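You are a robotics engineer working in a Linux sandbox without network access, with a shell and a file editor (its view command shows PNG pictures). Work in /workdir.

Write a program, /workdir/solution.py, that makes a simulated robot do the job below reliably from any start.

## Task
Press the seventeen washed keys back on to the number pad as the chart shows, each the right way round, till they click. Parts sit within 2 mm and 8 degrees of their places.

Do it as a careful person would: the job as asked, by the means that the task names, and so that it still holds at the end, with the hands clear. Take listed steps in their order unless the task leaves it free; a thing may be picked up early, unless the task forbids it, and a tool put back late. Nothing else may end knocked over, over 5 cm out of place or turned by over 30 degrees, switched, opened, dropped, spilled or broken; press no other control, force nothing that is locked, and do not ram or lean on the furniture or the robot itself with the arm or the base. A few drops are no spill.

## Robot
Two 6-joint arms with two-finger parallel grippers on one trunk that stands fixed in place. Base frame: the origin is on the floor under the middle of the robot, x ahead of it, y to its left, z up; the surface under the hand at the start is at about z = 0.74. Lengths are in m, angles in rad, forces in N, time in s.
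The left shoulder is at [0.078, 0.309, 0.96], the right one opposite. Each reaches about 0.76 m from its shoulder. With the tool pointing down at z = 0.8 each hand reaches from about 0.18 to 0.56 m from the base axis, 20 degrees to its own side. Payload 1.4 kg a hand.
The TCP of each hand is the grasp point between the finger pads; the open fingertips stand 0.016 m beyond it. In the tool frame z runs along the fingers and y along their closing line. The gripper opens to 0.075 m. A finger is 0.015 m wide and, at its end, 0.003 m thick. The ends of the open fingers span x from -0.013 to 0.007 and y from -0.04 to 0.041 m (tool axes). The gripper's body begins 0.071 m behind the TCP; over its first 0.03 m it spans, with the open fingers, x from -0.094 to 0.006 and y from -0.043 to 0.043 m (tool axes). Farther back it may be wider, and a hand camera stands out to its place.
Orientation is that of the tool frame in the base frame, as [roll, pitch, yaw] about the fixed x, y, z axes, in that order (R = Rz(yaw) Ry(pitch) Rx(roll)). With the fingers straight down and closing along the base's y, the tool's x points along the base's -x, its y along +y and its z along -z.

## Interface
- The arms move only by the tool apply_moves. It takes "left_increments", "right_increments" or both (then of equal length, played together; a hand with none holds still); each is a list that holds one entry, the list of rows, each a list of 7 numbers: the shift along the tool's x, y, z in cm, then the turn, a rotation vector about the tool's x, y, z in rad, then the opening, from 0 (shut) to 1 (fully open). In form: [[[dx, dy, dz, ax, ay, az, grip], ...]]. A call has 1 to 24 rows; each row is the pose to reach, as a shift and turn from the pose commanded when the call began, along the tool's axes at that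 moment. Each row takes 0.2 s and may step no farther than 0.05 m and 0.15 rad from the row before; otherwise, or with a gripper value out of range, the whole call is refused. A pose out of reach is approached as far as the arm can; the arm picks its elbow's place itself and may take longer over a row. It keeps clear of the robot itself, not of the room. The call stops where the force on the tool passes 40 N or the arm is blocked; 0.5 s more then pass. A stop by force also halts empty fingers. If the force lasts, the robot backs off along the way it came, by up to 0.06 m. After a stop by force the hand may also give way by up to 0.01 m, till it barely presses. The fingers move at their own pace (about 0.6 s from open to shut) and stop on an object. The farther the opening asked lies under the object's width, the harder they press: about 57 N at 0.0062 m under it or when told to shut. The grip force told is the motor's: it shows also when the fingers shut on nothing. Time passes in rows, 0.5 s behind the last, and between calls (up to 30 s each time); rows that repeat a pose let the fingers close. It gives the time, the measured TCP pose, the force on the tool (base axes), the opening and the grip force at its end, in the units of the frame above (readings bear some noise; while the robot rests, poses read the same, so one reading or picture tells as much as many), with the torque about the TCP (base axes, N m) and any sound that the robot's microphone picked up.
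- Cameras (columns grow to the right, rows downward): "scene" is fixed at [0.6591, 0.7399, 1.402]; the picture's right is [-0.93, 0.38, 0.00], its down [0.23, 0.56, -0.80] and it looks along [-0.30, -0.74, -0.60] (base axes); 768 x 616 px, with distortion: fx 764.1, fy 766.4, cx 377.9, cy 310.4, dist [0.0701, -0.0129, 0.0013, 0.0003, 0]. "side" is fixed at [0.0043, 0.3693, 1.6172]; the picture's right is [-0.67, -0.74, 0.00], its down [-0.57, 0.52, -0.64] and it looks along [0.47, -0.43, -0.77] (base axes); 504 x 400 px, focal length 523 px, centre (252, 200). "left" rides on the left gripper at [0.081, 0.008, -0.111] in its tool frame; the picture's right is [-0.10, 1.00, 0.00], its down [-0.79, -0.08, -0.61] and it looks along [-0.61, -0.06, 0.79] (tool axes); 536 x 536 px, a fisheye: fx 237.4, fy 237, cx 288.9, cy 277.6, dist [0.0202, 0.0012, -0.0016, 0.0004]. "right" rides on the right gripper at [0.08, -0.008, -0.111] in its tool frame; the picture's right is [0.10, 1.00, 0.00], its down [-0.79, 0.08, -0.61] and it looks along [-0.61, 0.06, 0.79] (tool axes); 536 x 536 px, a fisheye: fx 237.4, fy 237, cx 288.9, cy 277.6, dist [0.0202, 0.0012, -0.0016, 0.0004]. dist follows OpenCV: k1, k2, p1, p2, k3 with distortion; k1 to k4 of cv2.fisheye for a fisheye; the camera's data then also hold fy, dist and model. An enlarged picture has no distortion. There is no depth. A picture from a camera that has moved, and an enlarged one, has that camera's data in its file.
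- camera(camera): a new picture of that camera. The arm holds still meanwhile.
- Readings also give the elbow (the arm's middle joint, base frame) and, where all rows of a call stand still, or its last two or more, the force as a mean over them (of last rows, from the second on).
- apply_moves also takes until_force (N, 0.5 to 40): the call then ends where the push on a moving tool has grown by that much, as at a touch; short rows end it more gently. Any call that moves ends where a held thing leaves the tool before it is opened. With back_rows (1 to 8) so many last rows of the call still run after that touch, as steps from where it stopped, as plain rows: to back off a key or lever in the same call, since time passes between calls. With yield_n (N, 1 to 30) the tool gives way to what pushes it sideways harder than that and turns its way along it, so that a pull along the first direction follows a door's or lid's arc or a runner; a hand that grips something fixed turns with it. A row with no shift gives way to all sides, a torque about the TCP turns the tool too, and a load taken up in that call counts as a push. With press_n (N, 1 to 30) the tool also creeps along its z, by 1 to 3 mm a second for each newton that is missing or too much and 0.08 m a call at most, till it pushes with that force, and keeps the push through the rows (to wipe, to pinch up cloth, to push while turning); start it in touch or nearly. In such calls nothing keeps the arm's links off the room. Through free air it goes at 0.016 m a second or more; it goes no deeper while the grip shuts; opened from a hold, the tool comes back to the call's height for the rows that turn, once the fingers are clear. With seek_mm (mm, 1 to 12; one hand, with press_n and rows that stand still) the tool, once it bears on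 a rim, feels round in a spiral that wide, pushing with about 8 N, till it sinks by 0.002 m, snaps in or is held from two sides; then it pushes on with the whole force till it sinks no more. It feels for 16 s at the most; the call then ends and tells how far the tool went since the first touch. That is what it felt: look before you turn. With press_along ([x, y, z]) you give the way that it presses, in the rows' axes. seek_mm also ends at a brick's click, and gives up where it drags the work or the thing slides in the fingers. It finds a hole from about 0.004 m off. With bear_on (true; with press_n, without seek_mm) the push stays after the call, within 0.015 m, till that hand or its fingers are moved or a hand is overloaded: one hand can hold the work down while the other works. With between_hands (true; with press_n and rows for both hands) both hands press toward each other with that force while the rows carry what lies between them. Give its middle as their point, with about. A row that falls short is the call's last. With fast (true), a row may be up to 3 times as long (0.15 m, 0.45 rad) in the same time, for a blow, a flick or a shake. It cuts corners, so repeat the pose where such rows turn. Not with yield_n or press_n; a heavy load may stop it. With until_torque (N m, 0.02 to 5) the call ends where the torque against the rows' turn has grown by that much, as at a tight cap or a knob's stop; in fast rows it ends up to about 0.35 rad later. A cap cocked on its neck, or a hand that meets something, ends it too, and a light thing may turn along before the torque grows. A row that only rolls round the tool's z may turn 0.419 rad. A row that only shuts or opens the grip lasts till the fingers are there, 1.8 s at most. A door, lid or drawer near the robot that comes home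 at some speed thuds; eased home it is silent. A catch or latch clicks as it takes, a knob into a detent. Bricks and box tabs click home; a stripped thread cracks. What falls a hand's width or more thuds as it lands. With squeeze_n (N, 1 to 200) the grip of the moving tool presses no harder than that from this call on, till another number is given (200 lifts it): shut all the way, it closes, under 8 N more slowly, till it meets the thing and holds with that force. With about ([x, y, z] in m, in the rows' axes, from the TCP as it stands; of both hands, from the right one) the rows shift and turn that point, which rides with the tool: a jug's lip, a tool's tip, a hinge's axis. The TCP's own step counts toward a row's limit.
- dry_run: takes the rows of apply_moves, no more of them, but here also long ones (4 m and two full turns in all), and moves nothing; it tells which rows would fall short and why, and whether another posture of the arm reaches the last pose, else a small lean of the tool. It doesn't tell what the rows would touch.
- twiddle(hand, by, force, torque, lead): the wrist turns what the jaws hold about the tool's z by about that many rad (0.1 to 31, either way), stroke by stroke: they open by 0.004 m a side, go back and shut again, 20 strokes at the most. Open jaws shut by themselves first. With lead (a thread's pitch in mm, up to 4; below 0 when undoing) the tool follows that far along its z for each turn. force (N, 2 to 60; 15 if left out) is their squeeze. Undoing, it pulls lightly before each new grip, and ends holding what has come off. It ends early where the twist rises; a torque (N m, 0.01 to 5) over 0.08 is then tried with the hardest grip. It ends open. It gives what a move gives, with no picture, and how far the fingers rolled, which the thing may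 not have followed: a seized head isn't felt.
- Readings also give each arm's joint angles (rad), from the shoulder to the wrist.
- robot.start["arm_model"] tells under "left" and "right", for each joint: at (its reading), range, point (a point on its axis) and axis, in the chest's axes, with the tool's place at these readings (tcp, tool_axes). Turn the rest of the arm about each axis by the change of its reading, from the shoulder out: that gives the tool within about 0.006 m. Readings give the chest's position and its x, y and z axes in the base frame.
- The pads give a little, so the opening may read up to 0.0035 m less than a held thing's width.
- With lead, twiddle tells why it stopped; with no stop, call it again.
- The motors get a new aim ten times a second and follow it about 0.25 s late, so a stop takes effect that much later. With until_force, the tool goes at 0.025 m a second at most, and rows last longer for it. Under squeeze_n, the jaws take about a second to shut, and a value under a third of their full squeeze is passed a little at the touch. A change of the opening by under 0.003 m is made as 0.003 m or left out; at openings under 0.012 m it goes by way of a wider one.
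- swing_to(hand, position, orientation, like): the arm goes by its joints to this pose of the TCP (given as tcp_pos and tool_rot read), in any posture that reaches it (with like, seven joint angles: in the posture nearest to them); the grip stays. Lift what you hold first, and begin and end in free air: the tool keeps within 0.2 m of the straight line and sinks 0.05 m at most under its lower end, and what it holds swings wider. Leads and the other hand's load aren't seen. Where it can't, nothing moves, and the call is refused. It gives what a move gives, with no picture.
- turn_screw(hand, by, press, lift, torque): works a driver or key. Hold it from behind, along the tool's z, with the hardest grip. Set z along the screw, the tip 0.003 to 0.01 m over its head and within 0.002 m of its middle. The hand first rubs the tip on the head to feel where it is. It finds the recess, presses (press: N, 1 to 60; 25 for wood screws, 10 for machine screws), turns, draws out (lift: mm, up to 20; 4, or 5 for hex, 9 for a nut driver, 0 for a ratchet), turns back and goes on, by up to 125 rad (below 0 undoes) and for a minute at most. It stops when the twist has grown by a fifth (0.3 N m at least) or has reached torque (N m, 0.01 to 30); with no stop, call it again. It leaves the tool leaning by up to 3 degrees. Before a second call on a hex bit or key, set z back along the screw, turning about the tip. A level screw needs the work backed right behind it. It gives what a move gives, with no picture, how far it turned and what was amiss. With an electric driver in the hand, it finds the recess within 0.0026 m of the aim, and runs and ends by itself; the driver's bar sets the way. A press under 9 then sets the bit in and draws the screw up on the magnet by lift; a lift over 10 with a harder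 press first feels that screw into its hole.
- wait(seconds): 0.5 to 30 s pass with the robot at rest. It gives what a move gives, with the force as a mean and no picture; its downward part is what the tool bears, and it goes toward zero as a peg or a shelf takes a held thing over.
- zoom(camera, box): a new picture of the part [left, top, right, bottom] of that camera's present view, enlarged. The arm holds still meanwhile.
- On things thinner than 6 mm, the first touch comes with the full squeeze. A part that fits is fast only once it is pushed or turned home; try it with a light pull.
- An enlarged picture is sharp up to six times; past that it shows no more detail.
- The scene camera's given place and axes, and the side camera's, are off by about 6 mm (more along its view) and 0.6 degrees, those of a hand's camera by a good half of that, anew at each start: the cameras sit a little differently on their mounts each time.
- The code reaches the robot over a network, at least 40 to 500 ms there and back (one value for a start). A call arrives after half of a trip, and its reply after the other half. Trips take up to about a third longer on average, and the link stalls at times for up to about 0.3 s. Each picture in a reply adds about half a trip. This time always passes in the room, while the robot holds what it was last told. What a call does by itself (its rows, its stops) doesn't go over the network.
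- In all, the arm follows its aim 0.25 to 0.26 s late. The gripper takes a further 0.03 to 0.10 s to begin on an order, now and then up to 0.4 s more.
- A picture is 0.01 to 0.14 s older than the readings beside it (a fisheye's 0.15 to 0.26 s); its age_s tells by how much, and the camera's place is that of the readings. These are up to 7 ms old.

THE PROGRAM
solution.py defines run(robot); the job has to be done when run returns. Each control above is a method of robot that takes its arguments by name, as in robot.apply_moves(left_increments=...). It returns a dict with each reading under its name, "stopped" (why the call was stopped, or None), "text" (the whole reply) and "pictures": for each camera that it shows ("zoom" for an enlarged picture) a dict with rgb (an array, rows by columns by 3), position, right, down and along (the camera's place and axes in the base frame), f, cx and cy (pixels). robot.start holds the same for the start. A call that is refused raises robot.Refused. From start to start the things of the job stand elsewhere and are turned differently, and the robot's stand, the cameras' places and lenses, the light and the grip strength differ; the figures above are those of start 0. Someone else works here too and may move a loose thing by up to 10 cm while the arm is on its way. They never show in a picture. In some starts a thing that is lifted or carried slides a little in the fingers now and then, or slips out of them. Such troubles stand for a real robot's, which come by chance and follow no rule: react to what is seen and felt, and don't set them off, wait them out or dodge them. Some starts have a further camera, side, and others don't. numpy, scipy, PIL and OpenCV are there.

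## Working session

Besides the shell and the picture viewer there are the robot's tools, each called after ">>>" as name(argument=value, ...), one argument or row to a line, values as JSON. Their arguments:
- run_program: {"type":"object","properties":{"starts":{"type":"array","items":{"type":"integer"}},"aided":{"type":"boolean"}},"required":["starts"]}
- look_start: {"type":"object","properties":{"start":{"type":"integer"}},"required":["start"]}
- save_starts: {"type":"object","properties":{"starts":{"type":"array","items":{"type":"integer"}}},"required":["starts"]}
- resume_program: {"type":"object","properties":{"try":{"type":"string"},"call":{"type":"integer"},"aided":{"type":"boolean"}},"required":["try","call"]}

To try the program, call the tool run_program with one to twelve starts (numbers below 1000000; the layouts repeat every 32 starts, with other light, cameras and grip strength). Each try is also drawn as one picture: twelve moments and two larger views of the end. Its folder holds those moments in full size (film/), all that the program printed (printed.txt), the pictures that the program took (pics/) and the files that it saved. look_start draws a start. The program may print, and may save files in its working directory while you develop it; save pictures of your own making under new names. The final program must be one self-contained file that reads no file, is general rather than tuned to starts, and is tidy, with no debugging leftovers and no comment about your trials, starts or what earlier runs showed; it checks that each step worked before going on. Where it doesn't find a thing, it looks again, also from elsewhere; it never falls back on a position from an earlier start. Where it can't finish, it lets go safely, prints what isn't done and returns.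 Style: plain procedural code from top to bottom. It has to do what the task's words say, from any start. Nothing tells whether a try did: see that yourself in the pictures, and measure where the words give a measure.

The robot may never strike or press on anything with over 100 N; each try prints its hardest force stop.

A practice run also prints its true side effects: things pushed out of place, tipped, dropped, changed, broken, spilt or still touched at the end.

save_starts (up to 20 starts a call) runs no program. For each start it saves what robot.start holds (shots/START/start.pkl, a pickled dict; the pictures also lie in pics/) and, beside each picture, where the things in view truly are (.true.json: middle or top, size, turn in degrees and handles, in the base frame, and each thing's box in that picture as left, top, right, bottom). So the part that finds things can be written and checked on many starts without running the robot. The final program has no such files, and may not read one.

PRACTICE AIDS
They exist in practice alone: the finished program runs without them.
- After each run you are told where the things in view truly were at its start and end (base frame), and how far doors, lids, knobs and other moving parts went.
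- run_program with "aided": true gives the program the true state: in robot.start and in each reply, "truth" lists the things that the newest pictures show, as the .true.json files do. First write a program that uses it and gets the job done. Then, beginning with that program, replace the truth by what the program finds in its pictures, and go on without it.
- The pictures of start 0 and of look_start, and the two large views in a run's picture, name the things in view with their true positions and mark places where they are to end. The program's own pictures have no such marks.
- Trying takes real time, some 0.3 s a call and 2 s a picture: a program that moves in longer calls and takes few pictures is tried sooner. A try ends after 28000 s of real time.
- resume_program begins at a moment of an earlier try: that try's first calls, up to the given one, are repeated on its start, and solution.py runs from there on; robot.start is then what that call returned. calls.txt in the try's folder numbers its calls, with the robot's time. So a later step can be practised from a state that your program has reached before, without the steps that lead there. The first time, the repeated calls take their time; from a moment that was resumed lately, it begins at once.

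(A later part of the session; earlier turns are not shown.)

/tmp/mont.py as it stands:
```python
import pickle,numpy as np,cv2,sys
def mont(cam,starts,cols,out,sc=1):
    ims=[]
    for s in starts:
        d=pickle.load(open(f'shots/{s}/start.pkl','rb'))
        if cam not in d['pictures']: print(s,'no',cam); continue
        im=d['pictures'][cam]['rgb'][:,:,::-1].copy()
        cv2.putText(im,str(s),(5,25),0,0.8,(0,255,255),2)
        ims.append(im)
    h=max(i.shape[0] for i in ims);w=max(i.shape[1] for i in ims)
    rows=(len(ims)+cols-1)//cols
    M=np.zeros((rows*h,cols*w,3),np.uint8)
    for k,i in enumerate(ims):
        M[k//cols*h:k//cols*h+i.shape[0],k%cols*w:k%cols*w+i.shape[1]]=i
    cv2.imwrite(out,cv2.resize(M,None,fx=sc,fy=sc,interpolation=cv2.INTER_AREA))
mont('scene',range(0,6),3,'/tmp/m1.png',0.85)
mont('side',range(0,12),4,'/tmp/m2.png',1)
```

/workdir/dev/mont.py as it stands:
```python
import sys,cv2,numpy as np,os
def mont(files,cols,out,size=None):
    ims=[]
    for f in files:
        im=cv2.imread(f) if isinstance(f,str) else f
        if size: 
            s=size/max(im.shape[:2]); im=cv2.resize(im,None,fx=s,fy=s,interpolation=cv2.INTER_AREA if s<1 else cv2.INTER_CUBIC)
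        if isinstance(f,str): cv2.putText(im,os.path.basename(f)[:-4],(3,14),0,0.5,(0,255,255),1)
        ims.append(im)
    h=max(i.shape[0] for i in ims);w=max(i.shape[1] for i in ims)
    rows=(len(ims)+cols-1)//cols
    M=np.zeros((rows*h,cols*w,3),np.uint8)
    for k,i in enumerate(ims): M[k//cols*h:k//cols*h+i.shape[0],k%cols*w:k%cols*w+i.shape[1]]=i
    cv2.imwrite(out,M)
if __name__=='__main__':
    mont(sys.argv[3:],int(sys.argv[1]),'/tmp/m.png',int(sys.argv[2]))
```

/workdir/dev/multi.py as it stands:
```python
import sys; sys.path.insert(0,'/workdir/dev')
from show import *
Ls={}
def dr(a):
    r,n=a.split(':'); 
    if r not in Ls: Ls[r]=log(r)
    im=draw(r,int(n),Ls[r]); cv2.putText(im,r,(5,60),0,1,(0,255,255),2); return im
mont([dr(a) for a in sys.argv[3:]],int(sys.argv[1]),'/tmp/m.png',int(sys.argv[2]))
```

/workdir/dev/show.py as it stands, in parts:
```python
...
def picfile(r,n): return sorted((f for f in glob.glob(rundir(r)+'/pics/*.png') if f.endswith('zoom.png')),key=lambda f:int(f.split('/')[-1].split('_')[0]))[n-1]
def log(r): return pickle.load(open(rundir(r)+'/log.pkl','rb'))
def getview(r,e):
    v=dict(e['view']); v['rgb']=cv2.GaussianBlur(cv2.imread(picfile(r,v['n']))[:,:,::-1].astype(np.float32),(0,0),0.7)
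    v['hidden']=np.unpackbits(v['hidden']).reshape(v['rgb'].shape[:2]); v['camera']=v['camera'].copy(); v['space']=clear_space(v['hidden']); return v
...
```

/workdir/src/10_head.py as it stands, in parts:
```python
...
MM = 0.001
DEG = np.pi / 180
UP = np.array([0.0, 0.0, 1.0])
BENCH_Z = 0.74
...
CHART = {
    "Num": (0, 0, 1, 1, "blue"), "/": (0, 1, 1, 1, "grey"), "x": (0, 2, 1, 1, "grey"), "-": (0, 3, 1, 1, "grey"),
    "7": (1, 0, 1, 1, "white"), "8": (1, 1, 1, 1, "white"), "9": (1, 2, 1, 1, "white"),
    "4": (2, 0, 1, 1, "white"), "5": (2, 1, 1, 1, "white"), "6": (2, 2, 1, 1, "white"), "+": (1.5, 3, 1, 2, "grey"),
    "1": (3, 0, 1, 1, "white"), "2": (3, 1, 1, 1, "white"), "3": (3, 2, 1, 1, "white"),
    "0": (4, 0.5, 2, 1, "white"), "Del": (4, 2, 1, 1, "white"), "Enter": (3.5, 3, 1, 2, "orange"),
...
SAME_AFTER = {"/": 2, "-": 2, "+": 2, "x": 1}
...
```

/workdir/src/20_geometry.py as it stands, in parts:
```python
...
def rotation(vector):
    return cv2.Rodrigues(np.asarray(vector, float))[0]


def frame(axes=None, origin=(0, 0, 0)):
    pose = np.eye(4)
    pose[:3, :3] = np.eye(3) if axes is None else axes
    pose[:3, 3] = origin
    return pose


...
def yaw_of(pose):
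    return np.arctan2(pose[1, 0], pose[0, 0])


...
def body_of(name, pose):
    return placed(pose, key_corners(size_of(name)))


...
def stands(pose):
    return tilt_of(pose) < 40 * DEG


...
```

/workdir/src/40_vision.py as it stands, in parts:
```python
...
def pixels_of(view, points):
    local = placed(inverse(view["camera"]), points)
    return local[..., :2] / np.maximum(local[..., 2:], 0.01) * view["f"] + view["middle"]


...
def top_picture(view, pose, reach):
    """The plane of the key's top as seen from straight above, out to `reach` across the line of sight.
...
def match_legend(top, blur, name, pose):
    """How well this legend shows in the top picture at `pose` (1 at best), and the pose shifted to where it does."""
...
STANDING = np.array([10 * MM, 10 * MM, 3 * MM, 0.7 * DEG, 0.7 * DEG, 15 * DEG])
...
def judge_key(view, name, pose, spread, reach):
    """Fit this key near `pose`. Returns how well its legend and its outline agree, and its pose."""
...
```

>>> run_program(
  starts=[151,152,153,154,155,156,157,158,159,161,164,165],
)

```text
start 151: the program ran to its end; ended at 2983 s after 1342 calls; force stops 0; side effects: none; picture: runs/029_start151/film.png
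truly, at the start (base frame, m): blue key middle [0.332, -0.265, 0.747], turned -110.0 degrees; grey key middle [0.567, 0.195, 0.747], turned -50.0 degrees; grey key middle [0.321, 0.152, 0.747], turned -113.0 degrees; grey key middle [0.501, 0.187, 0.747], turned -91.0 degrees; white key middle [0.326, -0.161, 0.747], turned -60.0 degrees; white key middle [0.558, 0.039, 0.747], turned -106.0 degrees; white key middle [0.498, -0.35, 0.747], turned -90.0 degrees; grey key middle [0.51, 0.234, 0.747], turned -68.0 degrees; white key middle [0.46, -0.199, 0.747], turned -136.0 degrees; white key middle [0.447, 0.259, 0.747], turned -136.0 degrees; white key middle [0.39, -0.027, 0.747], turned -65.0 degrees; white key middle [0.391, -0.396, 0.747], turned -103.0 degrees; white key middle [0.471, -0.284, 0.747], turned -73.0 degrees; white key middle [0.538, -0.195, 0.747], turned -55.0 degrees; orange key middle [0.495, -0.397, 0.747], turned -79.0 degrees; white key middle [0.383, -0.265, 0.747], turned 8.0 degrees
truly, at the end (base frame, m): blue key middle [0.532, -0.051, 0.772], turned -90.0 degrees; grey key middle [0.532, -0.07, 0.772], turned -89.0 degrees; grey key middle [0.532, -0.09, 0.772], turned -90.0 degrees; grey key middle [0.532, -0.109, 0.772], turned -90.0 degrees; white key middle [0.513, -0.051, 0.772], turned -90.0 degrees; white key middle [0.513, -0.07, 0.772], turned -90.0 degrees; white key middle [0.513, -0.089, 0.772], turned -90.0 degrees; grey key middle [0.503, -0.108, 0.772], turned -90.0 degrees; white key middle [0.494, -0.051, 0.772], turned -90.0 degrees; white key middle [0.494, -0.07, 0.772], turned -90.0 degrees; white key middle [0.494, -0.089, 0.772], turned -90.0 degrees; white key middle [0.475, -0.051, 0.772], turned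 -90.0 degrees; white key middle [0.475, -0.07, 0.772], turned -90.0 degrees; white key middle [0.475, -0.089, 0.772], turned -90.0 degrees; orange key middle [0.465, -0.108, 0.772], turned -90.0 degrees; white key middle [0.361, -0.293, 0.747], turned 89.0 degrees
Not done: these keys are not home: 0

start 152: the program ran to its end; ended at 1503 s after 899 calls; force stops 0; side effects: none; picture: runs/029_start152/film.png
truly, at the start (base frame, m): blue key middle [0.411, -0.287, 0.747], turned -102.0 degrees; grey key middle [0.621, 0.058, 0.747], turned -94.0 degrees; grey key middle [0.312, 0.076, 0.747], turned -82.0 degrees; grey key middle [0.479, 0.022, 0.747], turned -43.0 degrees; white key middle [0.516, -0.277, 0.747], turned -170.0 degrees; white key middle [0.559, 0.086, 0.747], turned -106.0 degrees; white key middle [0.437, -0.325, 0.747], turned -95.0 degrees; grey key middle [0.625, 0.219, 0.747], turned -6.0 degrees; white key middle [0.575, -0.355, 0.747], turned -148.0 degrees; white key middle [0.365, 0.133, 0.747], turned -94.0 degrees; white key middle [0.488, 0.112, 0.747], turned -96.0 degrees; white key middle [0.565, -0.408, 0.747], turned -84.0 degrees; white key middle [0.574, -0.197, 0.747], turned -58.0 degrees; white key middle [0.368, -0.139, 0.747], turned -36.0 degrees; orange key middle [0.552, -0.472, 0.747], turned -100.0 degrees; white key middle [0.508, -0.36, 0.747], turned 4.0 degrees
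truly, at the end (base frame, m): blue key middle [0.532, -0.051, 0.772], turned -90.0 degrees; grey key middle [0.532, -0.07, 0.772], turned -90.0 degrees; grey key middle [0.532, -0.089, 0.772], turned -90.0 degrees; grey key middle [0.532, -0.108, 0.772], turned -90.0 degrees; white key middle [0.513, -0.051, 0.772], turned -90.0 degrees; white key middle [0.513, -0.07, 0.772], turned -90.0 degrees; white key middle [0.513, -0.089, 0.772], turned -90.0 degrees; grey key middle [0.504, -0.108, 0.772], turned -90.0 degrees; white key middle [0.494, -0.051, 0.772], turned -90.0 degrees; white key middle [0.494, -0.07, 0.772], turned -90.0 degrees; white key middle [0.494, -0.089, 0.772], turned -90.0 degrees; white key middle [0.475, -0.051, 0.772], turned -90.0 degrees; white key middle [0.475, -0.07, 0.772], turned -90.0 degrees; white key middle [0.475, -0.089, 0.772], turned -90.0 degrees; orange key middle [0.466, -0.108, 0.772], turned -90.0 degrees; white key middle [0.456, -0.061, 0.772], turned -90.0 degrees
All seventeen keys are home.

start 153: the program ran to its end; ended at 1812 s after 945 calls; force stops 0; side effects: none; picture: runs/029_start153/film.png
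truly, at the start (base frame, m): blue key middle [0.341, -0.216, 0.747], turned -129.0 degrees; grey key middle [0.552, 0.029, 0.747], turned -66.0 degrees; grey key middle [0.354, 0.044, 0.747], turned -111.0 degrees; grey key middle [0.556, 0.169, 0.747], turned -70.0 degrees; white key middle [0.38, -0.257, 0.747], turned -86.0 degrees; white key middle [0.589, 0.115, 0.747], turned -101.0 degrees; white key middle [0.47, -0.437, 0.747], turned -111.0 degrees; grey key middle [0.36, 0.144, 0.747], turned -112.0 degrees; white key middle [0.518, -0.186, 0.747], turned 98.0 degrees; white key middle [0.561, 0.255, 0.747], turned -122.0 degrees; white key middle [0.496, 0.106, 0.747], turned -47.0 degrees; white key middle [0.343, -0.353, 0.747], turned -71.0 degrees; white key middle [0.534, -0.263, 0.747], turned 88.0 degrees; white key middle [0.6, -0.229, 0.747], turned -67.0 degrees; orange key middle [0.618, -0.325, 0.747], turned -121.0 degrees; white key middle [0.482, -0.288, 0.747], turned 20.0 degrees
truly, at the end (base frame, m): blue key middle [0.532, -0.052, 0.772], turned -90.0 degrees; grey key middle [0.532, -0.071, 0.772], turned -89.0 degrees; grey key middle [0.532, -0.09, 0.772], turned -90.0 degrees; grey key middle [0.532, -0.109, 0.772], turned -90.0 degrees; white key middle [0.513, -0.052, 0.772], turned -90.0 degrees; white key middle [0.513, -0.071, 0.772], turned -90.0 degrees; white key middle [0.513, -0.09, 0.772], turned -89.0 degrees; grey key middle [0.504, -0.109, 0.772], turned -90.0 degrees; white key middle [0.494, -0.052, 0.772], turned -90.0 degrees; white key middle [0.494, -0.071, 0.772], turned -90.0 degrees; white key middle [0.494, -0.09, 0.772], turned -90.0 degrees; white key middle [0.475, -0.052, 0.772], turned -90.0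 degrees; white key middle [0.475, -0.071, 0.772], turned -90.0 degrees; white key middle [0.475, -0.09, 0.772], turned -90.0 degrees; orange key middle [0.465, -0.109, 0.772], turned -90.0 degrees; white key middle [0.456, -0.062, 0.772], turned -90.0 degrees
All seventeen keys are home.

start 154: the program ran to its end; ended at 1587 s after 962 calls; force stops 0; side effects: none; picture: runs/029_start154/film.png
truly, at the start (base frame, m): blue key middle [0.366, -0.219, 0.747], turned -82.0 degrees; grey key middle [0.502, 0.166, 0.747], turned -64.0 degrees; grey key middle [0.431, 0.124, 0.747], turned -94.0 degrees; grey key middle [0.665, 0.229, 0.747], turned -47.0 degrees; white key middle [0.437, -0.199, 0.747], turned -87.0 degrees; white key middle [0.649, 0.062, 0.747], turned -92.0 degrees; white key middle [0.553, -0.289, 0.747], turned -72.0 degrees; grey key middle [0.419, 0.183, 0.747], turned -110.0 degrees; white key middle [0.54, -0.246, 0.747], turned -100.0 degrees; white key middle [0.569, 0.212, 0.747], turned -133.0 degrees; white key middle [0.48, 0.077, 0.747], turned -68.0 degrees; white key middle [0.585, -0.339, 0.747], turned -84.0 degrees; white key middle [0.634, -0.238, 0.747], turned 178.0 degrees; white key middle [0.416, -0.102, 0.747], turned -101.0 degrees; orange key middle [0.561, -0.387, 0.747], turned -88.0 degrees; white key middle [0.595, -0.174, 0.747], turned 1.0 degrees
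truly, at the end (base frame, m): blue key middle [0.582, -0.001, 0.772], turned -90.0 degrees; grey key middle [0.582, -0.02, 0.772], turned -89.0 degrees; grey key middle [0.582, -0.039, 0.772], turned -90.0 degrees; grey key middle [0.581, -0.058, 0.772], turned -90.0 degrees; white key middle [0.562, -0.001, 0.772], turned -90.0 degrees; white key middle [0.562, -0.02, 0.772], turned -90.0 degrees; white key middle [0.562, -0.039, 0.772], turned -90.0 degrees; grey key middle [0.553, -0.058, 0.772], turned -90.0 degrees; white key middle [0.543, -0.001, 0.772], turned -90.0 degrees; white key middle [0.543, -0.02, 0.772], turned -90.0 degrees; white key middle [0.543, -0.039, 0.772], turned -90.0 degrees; white key middle [0.524, -0.001, 0.772], turned -90.0 degrees; white key middle [0.524, -0.02, 0.772], turned -90.0 degrees; white key middle [0.524, -0.039, 0.772], turned -90.0 degrees; orange key middle [0.515, -0.058, 0.772], turned -90.0 degrees; white key middle [0.505, -0.011, 0.772], turned -90.0 degrees
All seventeen keys are home.

start 155: the program ran to its end; ended at 1816 s after 962 calls; force stops 0; side effects: none; picture: runs/029_start155/film.png
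truly, at the start (base frame, m): blue key middle [0.455, -0.13, 0.747], turned -73.0 degrees; grey key middle [0.549, 0.175, 0.747], turned -88.0 degrees; grey key middle [0.441, 0.279, 0.747], turned -70.0 degrees; grey key middle [0.544, 0.334, 0.747], turned -67.0 degrees; white key middle [0.451, -0.038, 0.747], turned -97.0 degrees; white key middle [0.623, 0.153, 0.747], turned -81.0 degrees; white key middle [0.557, -0.262, 0.747], turned -84.0 degrees; grey key middle [0.577, 0.421, 0.747], turned -84.0 degrees; white key middle [0.485, -0.196, 0.747], turned -114.0 degrees; white key middle [0.341, 0.36, 0.747], turned -115.0 degrees; white key middle [0.374, 0.186, 0.747], turned -101.0 degrees; white key middle [0.39, -0.181, 0.747], turned -101.0 degrees; white key middle [0.623, -0.137, 0.747], turned 2.0 degrees; white key middle [0.589, -0.028, 0.747], turned -80.0 degrees; orange key middle [0.615, -0.258, 0.747], turned -62.0 degrees; white key middle [0.571, -0.109, 0.747], turned -120.0 degrees
truly, at the end (base frame, m): blue key middle [0.532, 0.099, 0.772], turned -91.0 degrees; grey key middle [0.532, 0.08, 0.772], turned -90.0 degrees; grey key middle [0.532, 0.06, 0.772], turned -90.0 degrees; grey key middle [0.532, 0.041, 0.772], turned -90.0 degrees; white key middle [0.513, 0.099, 0.772], turned -90.0 degrees; white key middle [0.513, 0.08, 0.772], turned -90.0 degrees; white key middle [0.513, 0.061, 0.772], turned -90.0 degrees; grey key middle [0.503, 0.042, 0.772], turned -90.0 degrees; white key middle [0.494, 0.099, 0.772], turned -91.0 degrees; white key middle [0.494, 0.08, 0.772], turned -90.0 degrees; white key middle [0.494, 0.061, 0.772], turned -91.0 degrees; white key middle [0.475, 0.099, 0.772], turned -90.0 degrees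; white key middle [0.475, 0.08, 0.772], turned -90.0 degrees; white key middle [0.475, 0.061, 0.772], turned -90.0 degrees; orange key middle [0.465, 0.042, 0.772], turned -90.0 degrees; white key middle [0.456, 0.089, 0.772], turned -90.0 degrees
All seventeen keys are home.

start 156: the program ran to its end; ended at 1814 s after 861 calls; force stops 0; side effects: none; picture: runs/029_start156/film.png
truly, at the start (base frame, m): blue key middle [0.383, -0.124, 0.747], turned -125.0 degrees; grey key middle [0.392, 0.265, 0.747], turned -39.0 degrees; grey key middle [0.345, 0.195, 0.747], turned -117.0 degrees; grey key middle [0.49, 0.287, 0.747], turned -53.0 degrees; white key middle [0.508, -0.045, 0.747], turned -72.0 degrees; white key middle [0.538, 0.195, 0.747], turned -103.0 degrees; white key middle [0.555, -0.22, 0.747], turned -45.0 degrees; grey key middle [0.549, 0.354, 0.747], turned -111.0 degrees; white key middle [0.657, -0.163, 0.747], turned -96.0 degrees; white key middle [0.445, 0.351, 0.747], turned -136.0 degrees; white key middle [0.547, 0.24, 0.747], turned -44.0 degrees; white key middle [0.444, -0.275, 0.747], turned -102.0 degrees; white key middle [0.557, -0.069, 0.747], turned 48.0 degrees; white key middle [0.498, -0.137, 0.747], turned -55.0 degrees; orange key middle [0.371, -0.262, 0.747], turned -30.0 degrees; white key middle [0.41, -0.052, 0.747], turned -4.0 degrees
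truly, at the end (base frame, m): blue key middle [0.532, 0.099, 0.772], turned -90.0 degrees; grey key middle [0.532, 0.08, 0.772], turned -90.0 degrees; grey key middle [0.532, 0.061, 0.772], turned -90.0 degrees; grey key middle [0.532, 0.042, 0.772], turned -90.0 degrees; white key middle [0.513, 0.099, 0.772], turned -90.0 degrees; white key middle [0.513, 0.08, 0.772], turned -90.0 degrees; white key middle [0.513, 0.061, 0.772], turned -90.0 degrees; grey key middle [0.503, 0.042, 0.772], turned -90.0 degrees; white key middle [0.494, 0.099, 0.772], turned -90.0 degrees; white key middle [0.494, 0.08, 0.772], turned -90.0 degrees; white key middle [0.494, 0.061, 0.772], turned -90.0 degrees; white key middle [0.475, 0.099, 0.772], turned -90.0 degrees; white key middle [0.474, 0.08, 0.772], turned -90.0 degrees; white key middle [0.474, 0.061, 0.772], turned -90.0 degrees; orange key middle [0.465, 0.042, 0.772], turned -90.0 degrees; white key middle [0.455, 0.089, 0.772], turned -90.0 degrees
All seventeen keys are home.

start 157: the program ran to its end; ended at 1711 s after 943 calls; force stops 0; side effects: none; picture: runs/029_start157/film.png
truly, at the start (base frame, m): blue key middle [0.552, -0.189, 0.747], turned -70.0 degrees; grey key middle [0.549, 0.258, 0.747], turned -84.0 degrees; grey key middle [0.407, 0.14, 0.747], turned -68.0 degrees; grey key middle [0.509, 0.255, 0.747], turned -68.0 degrees; white key middle [0.369, -0.102, 0.747], turned -56.0 degrees; white key middle [0.523, 0.13, 0.747], turned -78.0 degrees; white key middle [0.652, -0.202, 0.747], turned -99.0 degrees; grey key middle [0.548, 0.331, 0.747], turned -81.0 degrees; white key middle [0.731, -0.173, 0.747], turned 72.0 degrees; white key middle [0.564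, 0.367, 0.747], turned -90.0 degrees; white key middle [0.606, 0.221, 0.747], turned -42.0 degrees; white key middle [0.487, -0.245, 0.747], turned -82.0 degrees; white key middle [0.482, -0.132, 0.747], turned -48.0 degrees; white key middle [0.594, -0.07, 0.747], turned -56.0 degrees; orange key middle [0.536, -0.277, 0.747], turned -113.0 degrees; white key middle [0.439, -0.099, 0.747], turned 74.0 degrees
truly, at the end (base frame, m): blue key middle [0.582, 0.049, 0.772], turned -90.0 degrees; grey key middle [0.582, 0.03, 0.772], turned -90.0 degrees; grey key middle [0.582, 0.011, 0.772], turned -90.0 degrees; grey key middle [0.582, -0.008, 0.772], turned -90.0 degrees; white key middle [0.562, 0.049, 0.772], turned -90.0 degrees; white key middle [0.562, 0.03, 0.772], turned -90.0 degrees; white key middle [0.562, 0.011, 0.772], turned -90.0 degrees; grey key middle [0.553, -0.008, 0.772], turned -90.0 degrees; white key middle [0.543, 0.049, 0.772], turned -90.0 degrees; white key middle [0.543, 0.03, 0.772], turned -87.0 degrees; white key middle [0.543, 0.011, 0.772], turned -90.0 degrees; white key middle [0.524, 0.049, 0.772], turned -91.0 degrees; white key middle [0.524, 0.03, 0.772], turned -91.0 degrees; white key middle [0.524, 0.011, 0.772], turned -90.0 degrees; orange key middle [0.515, -0.008, 0.772], turned -89.0 degrees; white key middle [0.505, 0.039, 0.772], turned -90.0 degrees
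All seventeen keys are home.

start 158: the program ran to its end; ended at 1959 s after 1097 calls; force stops 0; side effects: none; picture: runs/029_start158/film.png
truly, at the start (base frame, m): blue key middle [0.538, -0.285, 0.747], turned -99.0 degrees; grey key middle [0.618, 0.009, 0.747], turned -61.0 degrees; grey key middle [0.492, 0.126, 0.747], turned -54.0 degrees; grey key middle [0.624, 0.102, 0.747], turned -44.0 degrees; white key middle [0.455, -0.34, 0.747], turned -64.0 degrees; white key middle [0.568, -0.013, 0.747], turned -114.0 degrees; white key middle [0.622, -0.381, 0.747], turned -74.0 degrees; grey key middle [0.379, 0.099, 0.747], turned -103.0 degrees; white key middle [0.587, -0.245, 0.747], turned -92.0 degrees; white key middle [0.316, 0.042, 0.747], turned -139.0 degrees; white key middle [0.527, 0.054, 0.747], turned -75.0 degrees; white key middle [0.426, -0.44, 0.747], turned -48.0 degrees; white key middle [0.548, -0.363, 0.747], turned 177.0 degrees; white key middle [0.467, -0.254, 0.747], turned -50.0 degrees; orange key middle [0.492, -0.492, 0.747], turned -61.0 degrees; white key middle [0.372, -0.292, 0.747], turned 23.0 degrees
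truly, at the end (base frame, m): blue key middle [0.532, -0.101, 0.772], turned -90.0 degrees; grey key middle [0.532, -0.12, 0.772], turned -90.0 degrees; grey key middle [0.532, -0.139, 0.772], turned -89.0 degrees; grey key middle [0.532, -0.158, 0.772], turned -90.0 degrees; white key middle [0.513, -0.101, 0.772], turned -90.0 degrees; white key middle [0.513, -0.12, 0.772], turned -90.0 degrees; white key middle [0.513, -0.14, 0.772], turned -90.0 degrees; grey key middle [0.504, -0.159, 0.772], turned -90.0 degrees; white key middle [0.494, -0.101, 0.772], turned -90.0 degrees; white key middle [0.494, -0.121, 0.772], turned -90.0 degrees; white key middle [0.494, -0.14, 0.772], turned -90.0 degrees; white key middle [0.475, -0.102, 0.772], turned -90.0 degrees; white key middle [0.475, -0.121, 0.772], turned -90.0 degrees; white key middle [0.475, -0.14, 0.772], turned -90.0 degrees; orange key middle [0.466, -0.159, 0.772], turned -90.0 degrees; white key middle [0.456, -0.111, 0.772], turned -90.0 degrees
All seventeen keys are home.

start 159: the program ran to its end; ended at 1669 s after 879 calls; force stops 0; side effects: none; picture: runs/029_start159/film.png
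truly, at the start (base frame, m): blue key middle [0.51, -0.318, 0.747], turned -81.0 degrees; grey key middle [0.504, 0.151, 0.747], turned -93.0 degrees; grey key middle [0.421, 0.168, 0.747], turned -67.0 degrees; grey key middle [0.457, 0.122, 0.747], turned -97.0 degrees; white key middle [0.447, -0.161, 0.747], turned -85.0 degrees; white key middle [0.538, 0.057, 0.747], turned -96.0 degrees; white key middle [0.511, -0.376, 0.747], turned -97.0 degrees; grey key middle [0.377, 0.212, 0.747], turned -121.0 degrees; white key middle [0.558, -0.33, 0.747], turned -119.0 degrees; white key middle [0.363, 0.154, 0.747], turned -114.0 degrees; white key middle [0.374, -0.003, 0.747], turned -78.0 degrees; white key middle [0.442, -0.353, 0.747], turned -57.0 degrees; white key middle [0.541, -0.21, 0.747], turned -79.0 degrees; white key middle [0.379, -0.146, 0.747], turned -62.0 degrees; orange key middle [0.493, -0.423, 0.747], turned -56.0 degrees; white key middle [0.397, -0.191, 0.747], turned 23.0 degrees
truly, at the end (base frame, m): blue key middle [0.532, -0.052, 0.772], turned -91.0 degrees; grey key middle [0.532, -0.071, 0.772], turned -91.0 degrees; grey key middle [0.532, -0.09, 0.772], turned -90.0 degrees; grey key middle [0.532, -0.109, 0.772], turned -91.0 degrees; white key middle [0.513, -0.052, 0.772], turned -90.0 degrees; white key middle [0.513, -0.071, 0.772], turned -90.0 degrees; white key middle [0.513, -0.09, 0.772], turned -90.0 degrees; grey key middle [0.503, -0.109, 0.772], turned -91.0 degrees; white key middle [0.494, -0.052, 0.772], turned -91.0 degrees; white key middle [0.494, -0.071, 0.772], turned -90.0 degrees; white key middle [0.494, -0.09, 0.772], turned -90.0 degrees; white key middle [0.475, -0.052, 0.772], turned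 -91.0 degrees; white key middle [0.475, -0.071, 0.772], turned -90.0 degrees; white key middle [0.475, -0.09, 0.772], turned -91.0 degrees; orange key middle [0.465, -0.109, 0.772], turned -90.0 degrees; white key middle [0.456, -0.061, 0.772], turned -90.0 degrees
All seventeen keys are home.

start 161: the program ran to its end; ended at 1532 s after 838 calls; force stops 0; side effects: none; picture: runs/029_start161/film.png
truly, at the start (base frame, m): blue key middle [0.376, -0.145, 0.747], turned -73.0 degrees; grey key middle [0.507, 0.238, 0.747], turned -84.0 degrees; grey key middle [0.337, 0.234, 0.747], turned -78.0 degrees; grey key middle [0.618, 0.206, 0.747], turned -50.0 degrees; white key middle [0.509, -0.189, 0.747], turned -77.0 degrees; white key middle [0.555, 0.192, 0.747], turned -139.0 degrees; white key middle [0.655, -0.253, 0.747], turned -97.0 degrees; grey key middle [0.491, 0.321, 0.747], turned -64.0 degrees; white key middle [0.61, -0.212, 0.747], turned -119.0 degrees; white key middle [0.369, 0.326, 0.747], turned -122.0 degrees; white key middle [0.396, 0.12, 0.747], turned -76.0 degrees; white key middle [0.475, -0.286, 0.747], turned -60.0 degrees; white key middle [0.574, -0.121, 0.747], turned -62.0 degrees; white key middle [0.433, -0.169, 0.747], turned -54.0 degrees; orange key middle [0.367, -0.201, 0.747], turned -108.0 degrees; white key middle [0.401, -0.1, 0.747], turned -7.0 degrees
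truly, at the end (base frame, m): blue key middle [0.532, 0.049, 0.772], turned -90.0 degrees; grey key middle [0.532, 0.03, 0.772], turned -90.0 degrees; grey key middle [0.532, 0.011, 0.772], turned -90.0 degrees; grey key middle [0.532, -0.008, 0.772], turned -90.0 degrees; white key middle [0.513, 0.049, 0.772], turned -90.0 degrees; white key middle [0.513, 0.03, 0.772], turned -90.0 degrees; white key middle [0.513, 0.011, 0.772], turned -90.0 degrees; grey key middle [0.503, -0.008, 0.772], turned -90.0 degrees; white key middle [0.493, 0.049, 0.772], turned -90.0 degrees; white key middle [0.493, 0.03, 0.772], turned -90.0 degrees; white key middle [0.493, 0.011, 0.772], turned -90.0 degrees; white key middle [0.474, 0.049, 0.772], turned -90.0 degrees; white key middle [0.474, 0.03, 0.772], turned -90.0 degrees; white key middle [0.474, 0.011, 0.772], turned -90.0 degrees; orange key middle [0.465, -0.008, 0.772], turned -90.0 degrees; white key middle [0.455, 0.039, 0.772], turned -90.0 degrees
All seventeen keys are home.

start 164: the program ran to its end; ended at 1678 s after 1002 calls; force stops 0; side effects: none; picture: runs/029_start164/film.png
truly, at the start (base frame, m): blue key middle [0.319, -0.257, 0.747], turned -78.0 degrees; grey key middle [0.502, 0.132, 0.747], turned -49.0 degrees; grey key middle [0.426, 0.128, 0.747], turned -78.0 degrees; grey key middle [0.509, -0.012, 0.747], turned -29.0 degrees; white key middle [0.482, -0.33, 0.747], turned -118.0 degrees; white key middle [0.509, 0.071, 0.747], turned -94.0 degrees; white key middle [0.609, -0.388, 0.747], turned -98.0 degrees; grey key middle [0.597, 0.217, 0.747], turned -108.0 degrees; white key middle [0.645, -0.333, 0.747], turned 19.0 degrees; white key middle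 [0.304, 0.176, 0.747], turned -99.0 degrees; white key middle [0.462, 0.073, 0.747], turned -34.0 degrees; white key middle [0.424, -0.385, 0.747], turned -73.0 degrees; white key middle [0.56, -0.271, 0.747], turned -79.0 degrees; white key middle [0.385, -0.281, 0.747], turned -67.0 degrees; orange key middle [0.493, -0.431, 0.747], turned -113.0 degrees; white key middle [0.46, -0.236, 0.747], turned -7.0 degrees
truly, at the end (base frame, m): blue key middle [0.533, -0.101, 0.772], turned -90.0 degrees; grey key middle [0.532, -0.12, 0.772], turned -90.0 degrees; grey key middle [0.532, -0.139, 0.772], turned -90.0 degrees; grey key middle [0.532, -0.158, 0.772], turned -90.0 degrees; white key middle [0.513, -0.101, 0.772], turned -90.0 degrees; white key middle [0.513, -0.12, 0.772], turned -90.0 degrees; white key middle [0.513, -0.139, 0.772], turned -90.0 degrees; grey key middle [0.504, -0.158, 0.772], turned -90.0 degrees; white key middle [0.494, -0.101, 0.772], turned -90.0 degrees; white key middle [0.494, -0.12, 0.772], turned -90.0 degrees; white key middle [0.494, -0.139, 0.772], turned -90.0 degrees; white key middle [0.475, -0.101, 0.772], turned -90.0 degrees; white key middle [0.475, -0.12, 0.772], turned -90.0 degrees; white key middle [0.475, -0.139, 0.772], turned -90.0 degrees; orange key middle [0.466, -0.158, 0.772], turned -90.0 degrees; white key middle [0.456, -0.111, 0.772], turned -90.0 degrees
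All seventeen keys are home.

start 165: the program ran to its end; ended at 1708 s after 842 calls; force stops 0; side effects: none; picture: runs/029_start165/film.png
truly, at the start (base frame, m): blue key middle [0.504, -0.231, 0.747], turned -129.0 degrees; grey key middle [0.551, 0.112, 0.747], turned -64.0 degrees; grey key middle [0.449, 0.086, 0.747], turned -46.0 degrees; grey key middle [0.494, 0.124, 0.747], turned -82.0 degrees; white key middle [0.452, -0.181, 0.747], turned -82.0 degrees; white key middle [0.625, 0.053, 0.747], turned -81.0 degrees; white key middle [0.549, -0.447, 0.747], turned -94.0 degrees; grey key middle [0.56, 0.16, 0.747], turned -104.0 degrees; white key middle [0.572, -0.242, 0.747], turned -138.0 degrees; white key middle [0.5, 0.185, 0.747], turned -102.0 degrees; white key middle [0.431, 0.037, 0.747], turned -70.0 degrees; white key middle [0.592, -0.408, 0.747], turned -81.0 degrees; white key middle [0.487, -0.285, 0.747], turned -41.0 degrees; white key middle [0.63, -0.21, 0.747], turned -33.0 degrees; orange key middle [0.434, -0.358, 0.747], turned -49.0 degrees; white key middle [0.538, -0.338, 0.747], turned 10.0 degrees
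truly, at the end (base frame, m): blue key middle [0.582, -0.101, 0.772], turned -91.0 degrees; grey key middle [0.582, -0.12, 0.772], turned -90.0 degrees; grey key middle [0.582, -0.14, 0.772], turned -90.0 degrees; grey key middle [0.582, -0.159, 0.772], turned -90.0 degrees; white key middle [0.563, -0.101, 0.772], turned -90.0 degrees; white key middle [0.563, -0.12, 0.772], turned -90.0 degrees; white key middle [0.563, -0.139, 0.772], turned -90.0 degrees; grey key middle [0.553, -0.158, 0.772], turned -90.0 degrees; white key middle [0.544, -0.101, 0.772], turned -90.0 degrees; white key middle [0.544, -0.12, 0.772], turned -90.0 degrees; white key middle [0.544, -0.139, 0.772], turned -90.0 degrees; white key middle [0.525, -0.101, 0.772], turned -91.0 degrees; white key middle [0.525, -0.12, 0.772], turned -90.0 degrees; white key middle [0.525, -0.139, 0.772], turned -90.0 degrees; orange key middle [0.515, -0.158, 0.772], turned -90.0 degrees; white key middle [0.506, -0.11, 0.772], turned -90.0 degrees
All seventeen keys are home.
```

```bash
cd /workdir; python dev/story.py 29 | cut -c1-330; grep "^KEY 0\|relay" runs/029_start151/dbg.txt | awk '/^KEY 0/{c++} c>=1' | head -30 | cut -c1-140
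```

```text
151 Numr Num /r / xr x -r - 7 8r 8 9 4 5r 5 6 +r + 1 2 3 0 aside@226 0 aside@230 0 aside@234 0 aside@238 0 aside@243 0 aside@247 0 aside@252 0 aside@257 0 aside@262 0 aside@267 0 aside@272 0 aside@277 0 aside@282 0 aside@287 0 aside@292 0 aside@296 0 aside@300 0 aside@304 0 aside@309 0 aside@314 0 aside@319 0 aside@323 0 aside@3
152 Num / xr x - 7 8r 8 9 4 5 aside@157 5 6r 6 +r + 1 2 3 0 Del Enter
153 Num / unseen@65 / x -r - 7 8r 8 9 4r 4 5r 5 6r 6 +r + 1 2r 2 3 0 Del Enter
154 Numr Num /r / xr x -r >> left hand out of reach, app - 7 8 9 4 5r 5 6 +r + 1 2r 2 3 0r 0 Del Enter
155 Numr Num / x - 7 8 9r 9 4r 4 5 6 + 1r 1 2r 2 3 0r 0 Del Enter
156 Num / x - 7r 7 8 9r 9 4r 4 5 6 + 1r 1 2r 2 3 0r 0 Del aside@237 Del Enter
157 Numr Num / x aside@74 x - 7r 7 8 9 4r 4 aside@138 4 aside@145 4 5 SLIP aside@161 P5 6 + 1r 1 2 3 0r 0 Delr Del Enter
158 unseen@59 Num / xr x aside@100 x -r - 7 8 aside@138 8 9 aside@156 9 4 5 6r 6 + 1 2 3 0r 0 Del Enter
159 Num /r / xr x -r - 7 8r 8 9 4 5r 5 6 +r + 1 2 3 0 Del Enter
161 Numr Num / x aside@93 x - 7r 7 8 9r 9 4r 4 5 6 + 1 2 aside@209 2 3 0 Del Enter
164 Numr unseen@87 chg89- Num /r / x - 7 8r 8 9 4r 4 5r 5 6 +r + 1 2 3 0 Del Enter
165 Num /r / x -r - 7 8r 8 9 4 5r 5 6 +r + 1 2 3 0 Del Enter
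KEY 0 cost 0.0 ('right', 20) t 1757.9 call 822 [ 384.2 -274.   744.7] -174 0
  relay cost 1.6
KEY 0 cost 0.0 ('right', 20) t 1805.0 call 841 [378.7 -60.3 751.1] -91 0
  relay cost 1.7
KEY 0 cost 0.0 ('right', 20) t 1844.4 call 855 [360.4 -41.1 751.3] -91 0
  relay cost 1.9
KEY 0 cost 0.0 ('right', 20) t 1878.3 call 869 [ 378.4 -100.3  751.2] -91 0
  relay cost 1.7
KEY 0 cost 0.0 ('right', 20) t 1926.4 call 888 [339.  -60.4 751.3] -91 0
  relay cost 1.3
KEY 0 cost 0.0 ('right', 20) t 1973.4 call 907 [356.5 -81.1 749.3] -91 0
  relay cost 1.8
KEY 0 cost 0.0 ('right', 20) t 2007.1 call 921 [ 357.7 -120.1  750.6] -91 0
  relay cost 1.8
KEY 0 cost 0.0 ('right', 20) t 2056.8 call 942 [ 379.5 -139.5  750.5] -91 0
  relay cost 1.7
KEY 0 cost 0.0 ('right', 20) t 2101.9 call 960 [ 394.9 -201.   751.1] -91 0
  relay cost 1.8
KEY 0 cost 0.0 ('right', 20) t 2152.3 call 981 [ 418.4 -219.7  750.9] -91 0
  relay cost 1.9
KEY 0 cost 0.0 ('right', 20) t 2189.1 call 997 [ 336.5 -100.9  750.8] -91 0
  relay cost 0.1
KEY 0 cost 0.1 ('right', 20) t 2246.1 call 1021 [ 396.7 -240.   746.1] -91 0
  relay cost 2.2
KEY 0 cost 0.2 ('right', 20) t 2291.0 call 1040 [ 376.7 -220.4  751.8] -91 0
  relay cost 1.9
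KEY 0 cost 0.1 ('right', 20) t 2328.0 call 1056 [ 376.9 -180.5  751. ] -91 0
  relay cost 1.7
KEY 0 cost 0.0 ('right', 20) t 2385.4 call 1081 [ 418.3 -259.9  750.8] -91 0
  relay cost 2.2
```

```bash
cd /workdir && grep " read [0-9]* 0 " runs/029_start151/dbg.txt; awk '/^KEY 0/{c++} c>=1' runs/029_start151/dbg.txt | head -24 | cut -c1-160; n=$(grep " read [0-9]* 0 " runs/029_start151/dbg.txt | head -1 | awk '{print $2}'); python dev/multi.py 4 450 29.151:$n 29.151:221 29.151:226 29.151:227
```

```text
  read 33 0 0.88 0.53 [ 384.2 -274.   737.6] -174
KEY 0 cost 0.0 ('right', 20) t 1757.9 call 822 [ 384.2 -274.   744.7] -174 0
   see 0 223 [0.88, 0.32] (array([-4.3,  1.1,  2.2, -0.5, -0.1,  0.4]), 'z 739.8')
   see 0 224 [0.85, 0.38] (array([ 0.2, -1.5, -0.2, -2.7, -0.4, -0.2]), 'z 739.4')
     trim 3 3.37 -> 0.68
   see 0 225 [0.85, 0.35] (array([ 0.1,  0.5, -0.3, -0.5, -0.1,  0.2]), 'z 739.6')
     trim 0 0.94 -> 0.94
   (wide)
   held 226 [0.45, 0.83] [ 0.   4.4  1.3 20.5 -0.3  0.3] 0.0342 [ 0.  -1.2  9.7]
  SET ASIDE 0 0.0342
   held 227 [0.41, 0.84] [-0.2 -0.4  1.3  3.1  0.4  0.3] 0.0342 [ 0.1 -0.3  8.5]
  relay cost 1.6
KEY 0 cost 0.0 ('right', 20) t 1805.0 call 841 [378.7 -60.3 751.1] -91 0
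   see 0 228 [0.23, 1.0] (array([ 2. , -0.1, -3.5,  0.1,  0.1, -0.1]), 'z 740.5')
   see 0 229 [0.85, 0.32] (array([-1.9,  0.3,  0.1,  0.3, -2.7, -0.5]), 'z 740.0')
     trim 1 2.54 -> 0.79
   (wide)
   held 230 [0.52, 0.81] [ 0.1  5.1 -0.7 13.   0.2  0.4] 0.0339 [-0.1 -4.  12. ]
  SET ASIDE 0 0.0339
   held 231 [0.43, 0.81] [-0.3 -1.2  3.3  9.7  1.1  0.6] 0.0339 [ 0.  -1.3  9. ]
  relay cost 1.7
KEY 0 cost 0.0 ('right', 20) t 1844.4 call 855 [360.4 -41.1 751.3] -91 0
   see 0 232 [0.89, 0.32] (array([ 1.3, -0.4, -4.1,  0.3, -0.5,  0.6]), 'z 740.0')
   see 0 233 [0.88, 0.32] (array([ 0.3, -0.4, -0. ,  0.3, -0.7, -0.3]), 'z 739.9')
     trim 1 1.02 -> 0.57
```

View /tmp/m.png

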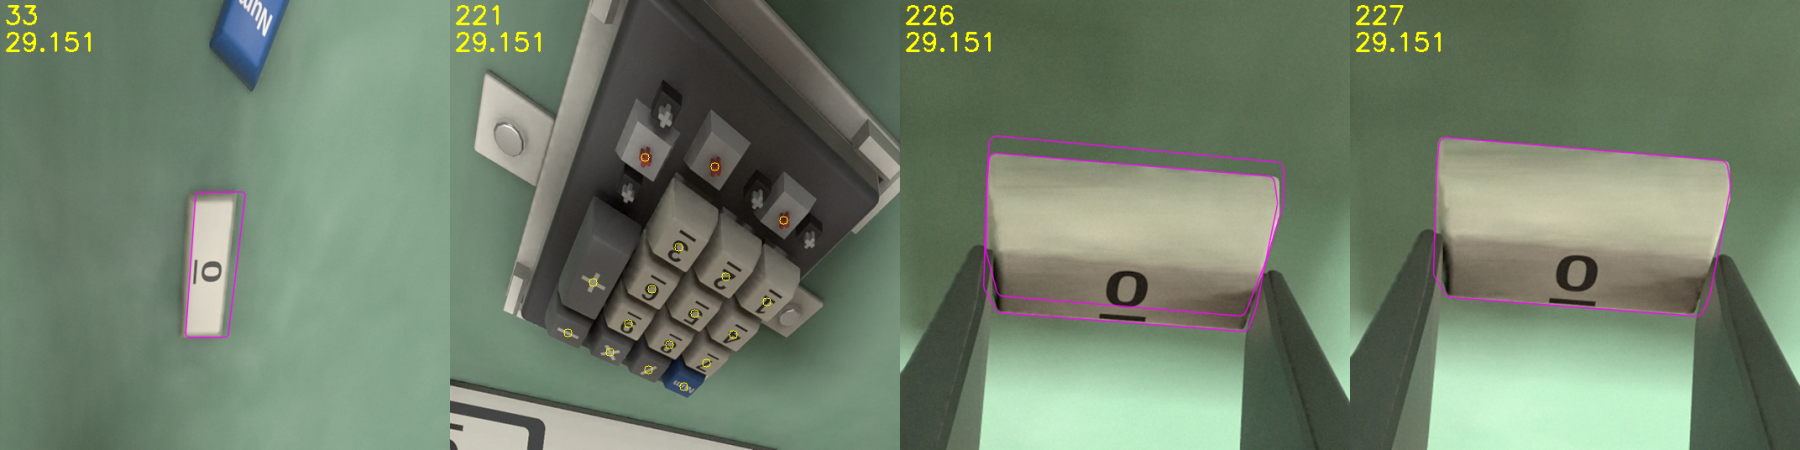

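```bash
cd /workdir && cat > /tmp/t.py <<'E'
import sys,re; sys.path.insert(0,'/workdir/dev')
from show import *
r='29.151'; e=next(e for e in log(r) if e['tag']=='read' and e['view']['n']==33); view=getview(r,e); centre=e['centre']
print(centre/MM)
guesses = []
for yaw in np.arange(0, 360, 10) * DEG:
    pose = frame(rotation(UP * yaw), [*centre[:2], BENCH_Z])
    top, blur = top_picture(view, pose, 8 * MM)
    guesses += [(*match_legend(top, blur, name, pose), name) for name in CHART]
guesses.sort(key=lambda guess: -guess[0])
for s,pose,name in guesses[:20]:
    a,b,p=judge_key(view, name, pose, STANDING, 1 * MM)
    print(name,'%.2f'%s,round(yaw_of(pose)/DEG),pose[:3,3]/MM,'-> %.2f %.2f'%(a,b),round(yaw_of(p)/DEG),p[:3,3]/MM)
E
python /tmp/t.py;  grep -h "^  read" runs/02[89]*/dbg.txt | awk '$4>0.85 && $5>0.35 && ($4<0.93 || $5<0.6)' | cut -c1-40 | sort -k4 | head -40
```

```text
[ 382.5 -277.2  747. ]
0 0.94 10 [ 384.4 -277.2  740. ] -> 0.97 0.22 11 [ 384.6 -276.9  737.7]
0 0.93 0 [ 384.2 -277.2  740. ] -> 0.97 0.16 3 [ 384.4 -277.4  739.8]
0 0.89 -170 [ 383.9 -274.6  740. ] -> 0.88 0.52 -174 [ 384.3 -274.   737.9]
0 0.86 180 [ 384.1 -274.6  740. ] -> 0.88 0.53 -174 [ 384.2 -274.   737.6]
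0 0.82 20 [ 384.7 -277.1  740. ] -> 0.88 0.18 15 [ 384.4 -277.   742. ]
9 0.82 10 [ 384.4 -277.2  740. ] -> 0.82 0.14 10 [ 384.3 -277.9  746.3]
6 0.82 0 [ 384.3 -277.2  740. ] -> 0.77 0.21 -3 [ 384.2 -277.3  741.5]
6 0.81 10 [ 384.4 -277.2  740. ] -> 0.83 0.12 10 [ 384.3 -277.9  745.2]
0 0.81 -160 [ 383.7 -274.6  740. ] -> 0.83 0.12 -161 [ 383.7 -275.   741.6]
9 0.81 0 [ 384.2 -277.2  740. ] -> 0.83 0.22 2 [ 384.4 -277.6  737.1]
8 0.77 10 [ 384.4 -277.2  740. ] -> 0.72 0.12 14 [ 384.1 -277.2  743.2]
0 0.77 -10 [ 384.  -277.2  740. ] -> 0.83 0.13 -6 [ 384.  -276.7  736.2]
9 0.76 -170 [ 383.9 -274.6  740. ] -> 0.75 0.29 -174 [ 383.9 -274.1  737.8]
8 0.76 0 [ 384.3 -277.2  740. ] -> 0.75 0.18 -1 [ 384.3 -277.4  739.1]
0 0.75 170 [ 384.3 -274.5  740. ] -> 0.79 0.10 172 [ 384.3 -274.4  737.4]
6 0.75 -170 [ 383.9 -274.6  740. ] -> 0.74 0.31 -174 [ 383.9 -274.   736.6]
6 0.75 180 [ 384.1 -274.6  740. ] -> 0.74 0.29 -174 [ 384.2 -274.   736.7]
9 0.73 180 [ 384.1 -274.5  740. ] -> 0.75 0.29 -174 [ 384.2 -274.   737.7]
8 0.71 -170 [ 383.9 -274.6  740. ] -> 0.70 0.30 -174 [ 383.9 -274.   736.7]
9 0.70 20 [ 384.7 -277.1  740. ] -> 0.75 0.16 16 [ 384.7 -277.1  742.2]
  read 33 0 0.88 0.53 [ 384.2 -274.   73
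  read 27 6 0.89 0.76 [365.5 139.4 751. 
  read 37 4 0.90 0.86 [ 728.2 -177.4  74
  read 25 4 0.90 0.99 [ 664.  -164.4  74
  read 52 5 0.91 1.00 [360.4 150.7 743.8
  read 50 Del 0.92 0.87 [383.  169.9 741
  read 25 Del 0.96 0.41 [382.7 114.  742
  read 38 1 0.98 0.52 [ 427.5 -448.   74
  read 38 + 0.98 0.53 [558.5 272.8 746.2
  read 28 - 0.98 0.58 [543.3 214.2 739.8
  read 42 + 0.99 0.53 [587.7 288.3 745.9
```

```bash
cd /workdir && cat > /tmp/t.py <<'E'
import sys,re; sys.path.insert(0,'/workdir/dev')
from show import *
out=[]
for r in sys.argv[1:]:
  for e in log(r):
    if e['tag'] in('track','read') and stands(e['pose']) and (e['tag']=='read' and e['quality'][0]>0.85 and e['quality'][1]>0.35 or e['tag']=='track' and e['spread'][0]>0.009 and e['quality'][1]>(0.3 if e['quality'][0]>0.7 else 0.6)):
        view=getview(r,e); pose=e['pose']; name=e['name']; S={}
        for turn in range(4):
            p=pose@frame(rotation(UP*turn*np.pi/2)); top=top_picture(view,p,3*MM)
            for o in CHART: S[o,turn]=match_legend(*top,o,p)[0]
        rival=max((v,k) for k,v in S.items() if not(k[0]==name and k[1]%SAME_AFTER.get(name,4)==0))
        out.append((round(float(S[name,0]-rival[0]),2),r,e['tag'],e['view']['n'],name,round(float(S[name,0]),2),rival[1],round(float(e['quality'][0]),2)))
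print(len(out))
for o in sorted(out)[:14]: print(*o)
if '29.151' in sys.argv: print([o[0] for o in out if o[4]=='0'])
E
(python /tmp/t.py 28.139 28.141 28.142 28.143 28.144 28.145 28.146 28.147 28.148 28.149 28.150 28.160 > /tmp/a.txt & python /tmp/t.py 29.152 29.153 29.154 29.155 29.156 29.157 29.158 29.159 29.161 29.164 29.165 26.42 > /tmp/b.txt; wait); cat /tmp/a.txt /tmp/b.txt; python /tmp/t.py 29.151 | tail -1
cat > /tmp/u.py <<'E'
import sys,re; sys.path.insert(0,'/workdir/dev')
from show import *
r='29.151'; e=next(e for e in log(r) if e['tag']=='read' and e['view']['n']==33); view=getview(r,e); ims=[]
for yaw in (None,10,6):
    im=cv2.resize(cv2.imread(picfile(r,33)),None,fx=3,fy=3,interpolation=cv2.INTER_CUBIC)
    if yaw:
        a,b,p=judge_key(view,'0',frame(rotation(UP*yaw*DEG),[.3844,-.2772,.74]),STANDING,1*MM); print(a,b,yaw_of(p)/DEG,p[:3,3]/MM)
        h=cv2.convexHull(((pixels_of(view,body_of('0',p))*3+1)*16).astype(np.int32)); cv2.polylines(im,[h],True,(255,0,255),1,cv2.LINE_AA,4)
    c=(pixels_of(view,e['centre'])*3).astype(int); ims.append(im[c[1]-330:c[1]+330,c[0]-180:c[0]+180])
cv2.imwrite('/tmp/m.png',np.hstack(ims))
E
python /tmp/u.py
```

```text
1011
-0.01 28.144 track 176 + 0.95 ('+', 3) 0.95
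-0.01 28.145 track 168 + 0.96 ('+', 1) 0.96
0.0 28.139 read 38 + 0.98 ('+', 3) 0.98
0.0 28.139 track 190 + 0.98 ('+', 3) 0.99
-0.0 28.139 track 191 + 0.96 ('+', 3) 0.96
0.0 28.139 track 193 + 0.98 ('+', 1) 0.98
0.0 28.139 track 194 + 0.97 ('+', 1) 0.97
0.0 28.139 track 195 + 0.97 ('+', 1) 0.97
0.0 28.141 read 39 + 0.99 ('+', 3) 1.0
0.0 28.141 track 175 + 0.95 ('+', 1) 0.95
0.0 28.141 track 176 + 0.97 ('+', 3) 0.98
0.0 28.141 track 178 + 0.98 ('+', 1) 0.99
0.0 28.141 track 179 + 0.97 ('+', 1) 0.97
0.0 28.141 track 180 + 0.97 ('+', 1) 0.97
1063
-0.02 29.152 read 27 6 0.87 ('5', 0) 0.89
-0.01 29.152 track 183 + 0.94 ('+', 3) 0.93
-0.01 29.159 read 42 + 0.95 ('+', 1) 0.97
0.0 26.42 read 35 + 0.98 ('+', 3) 0.99
0.0 26.42 read 227 + 0.98 ('+', 3) 0.99
0.0 26.42 track 228 + 0.98 ('+', 3) 0.99
0.0 26.42 track 229 + 0.97 ('+', 3) 0.97
0.0 26.42 track 231 + 0.98 ('+', 1) 0.99
0.0 26.42 track 232 + 0.98 ('+', 3) 0.98
0.0 26.42 track 233 + 0.98 ('+', 3) 0.98
0.0 29.152 read 29 + 0.99 ('+', 3) 0.99
-0.0 29.152 track 182 + 0.97 ('+', 3) 0.97
0.0 29.152 track 185 + 0.98 ('+', 3) 0.99
0.0 29.152 track 186 + 0.97 ('+', 1) 0.97
[-0.09, -0.07, -0.05, -0.09, -0.1, -0.02, -0.04, -0.04, -0.1, -0.12, -0.08, -0.02, -0.05, -0.04, -0.01, -0.07, 0.04, -0.0, -0.1, 0.0, -0.01, -0.09, -0.01, -0.09, -0.04, -0.07, -0.05, -0.08, 0.05, -0.06, -0.07, -0.06, -0.07, -0.04, -0.05, 0.02, -0.1, 0.01, -0.09, -0.04, -0.04, -0.07, -0.05, 0.01, -0.03, 0.03, -0.04, 0.0, -0.09, -0.05, 0.0, -0.09, -0.05, -0.06, -0.09, -0.05, -0.03, -0.04, -0.01, -0.05, -0.02, 0.0, -0.04, -0.02, 0.01]
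0.96672094 0.21666666666666667 10.483159289482344 [ 384.6 -276.9  738.2]
0.9905591 0.55 6.009797927418321 [ 384.5 -277.2  737.9]
```

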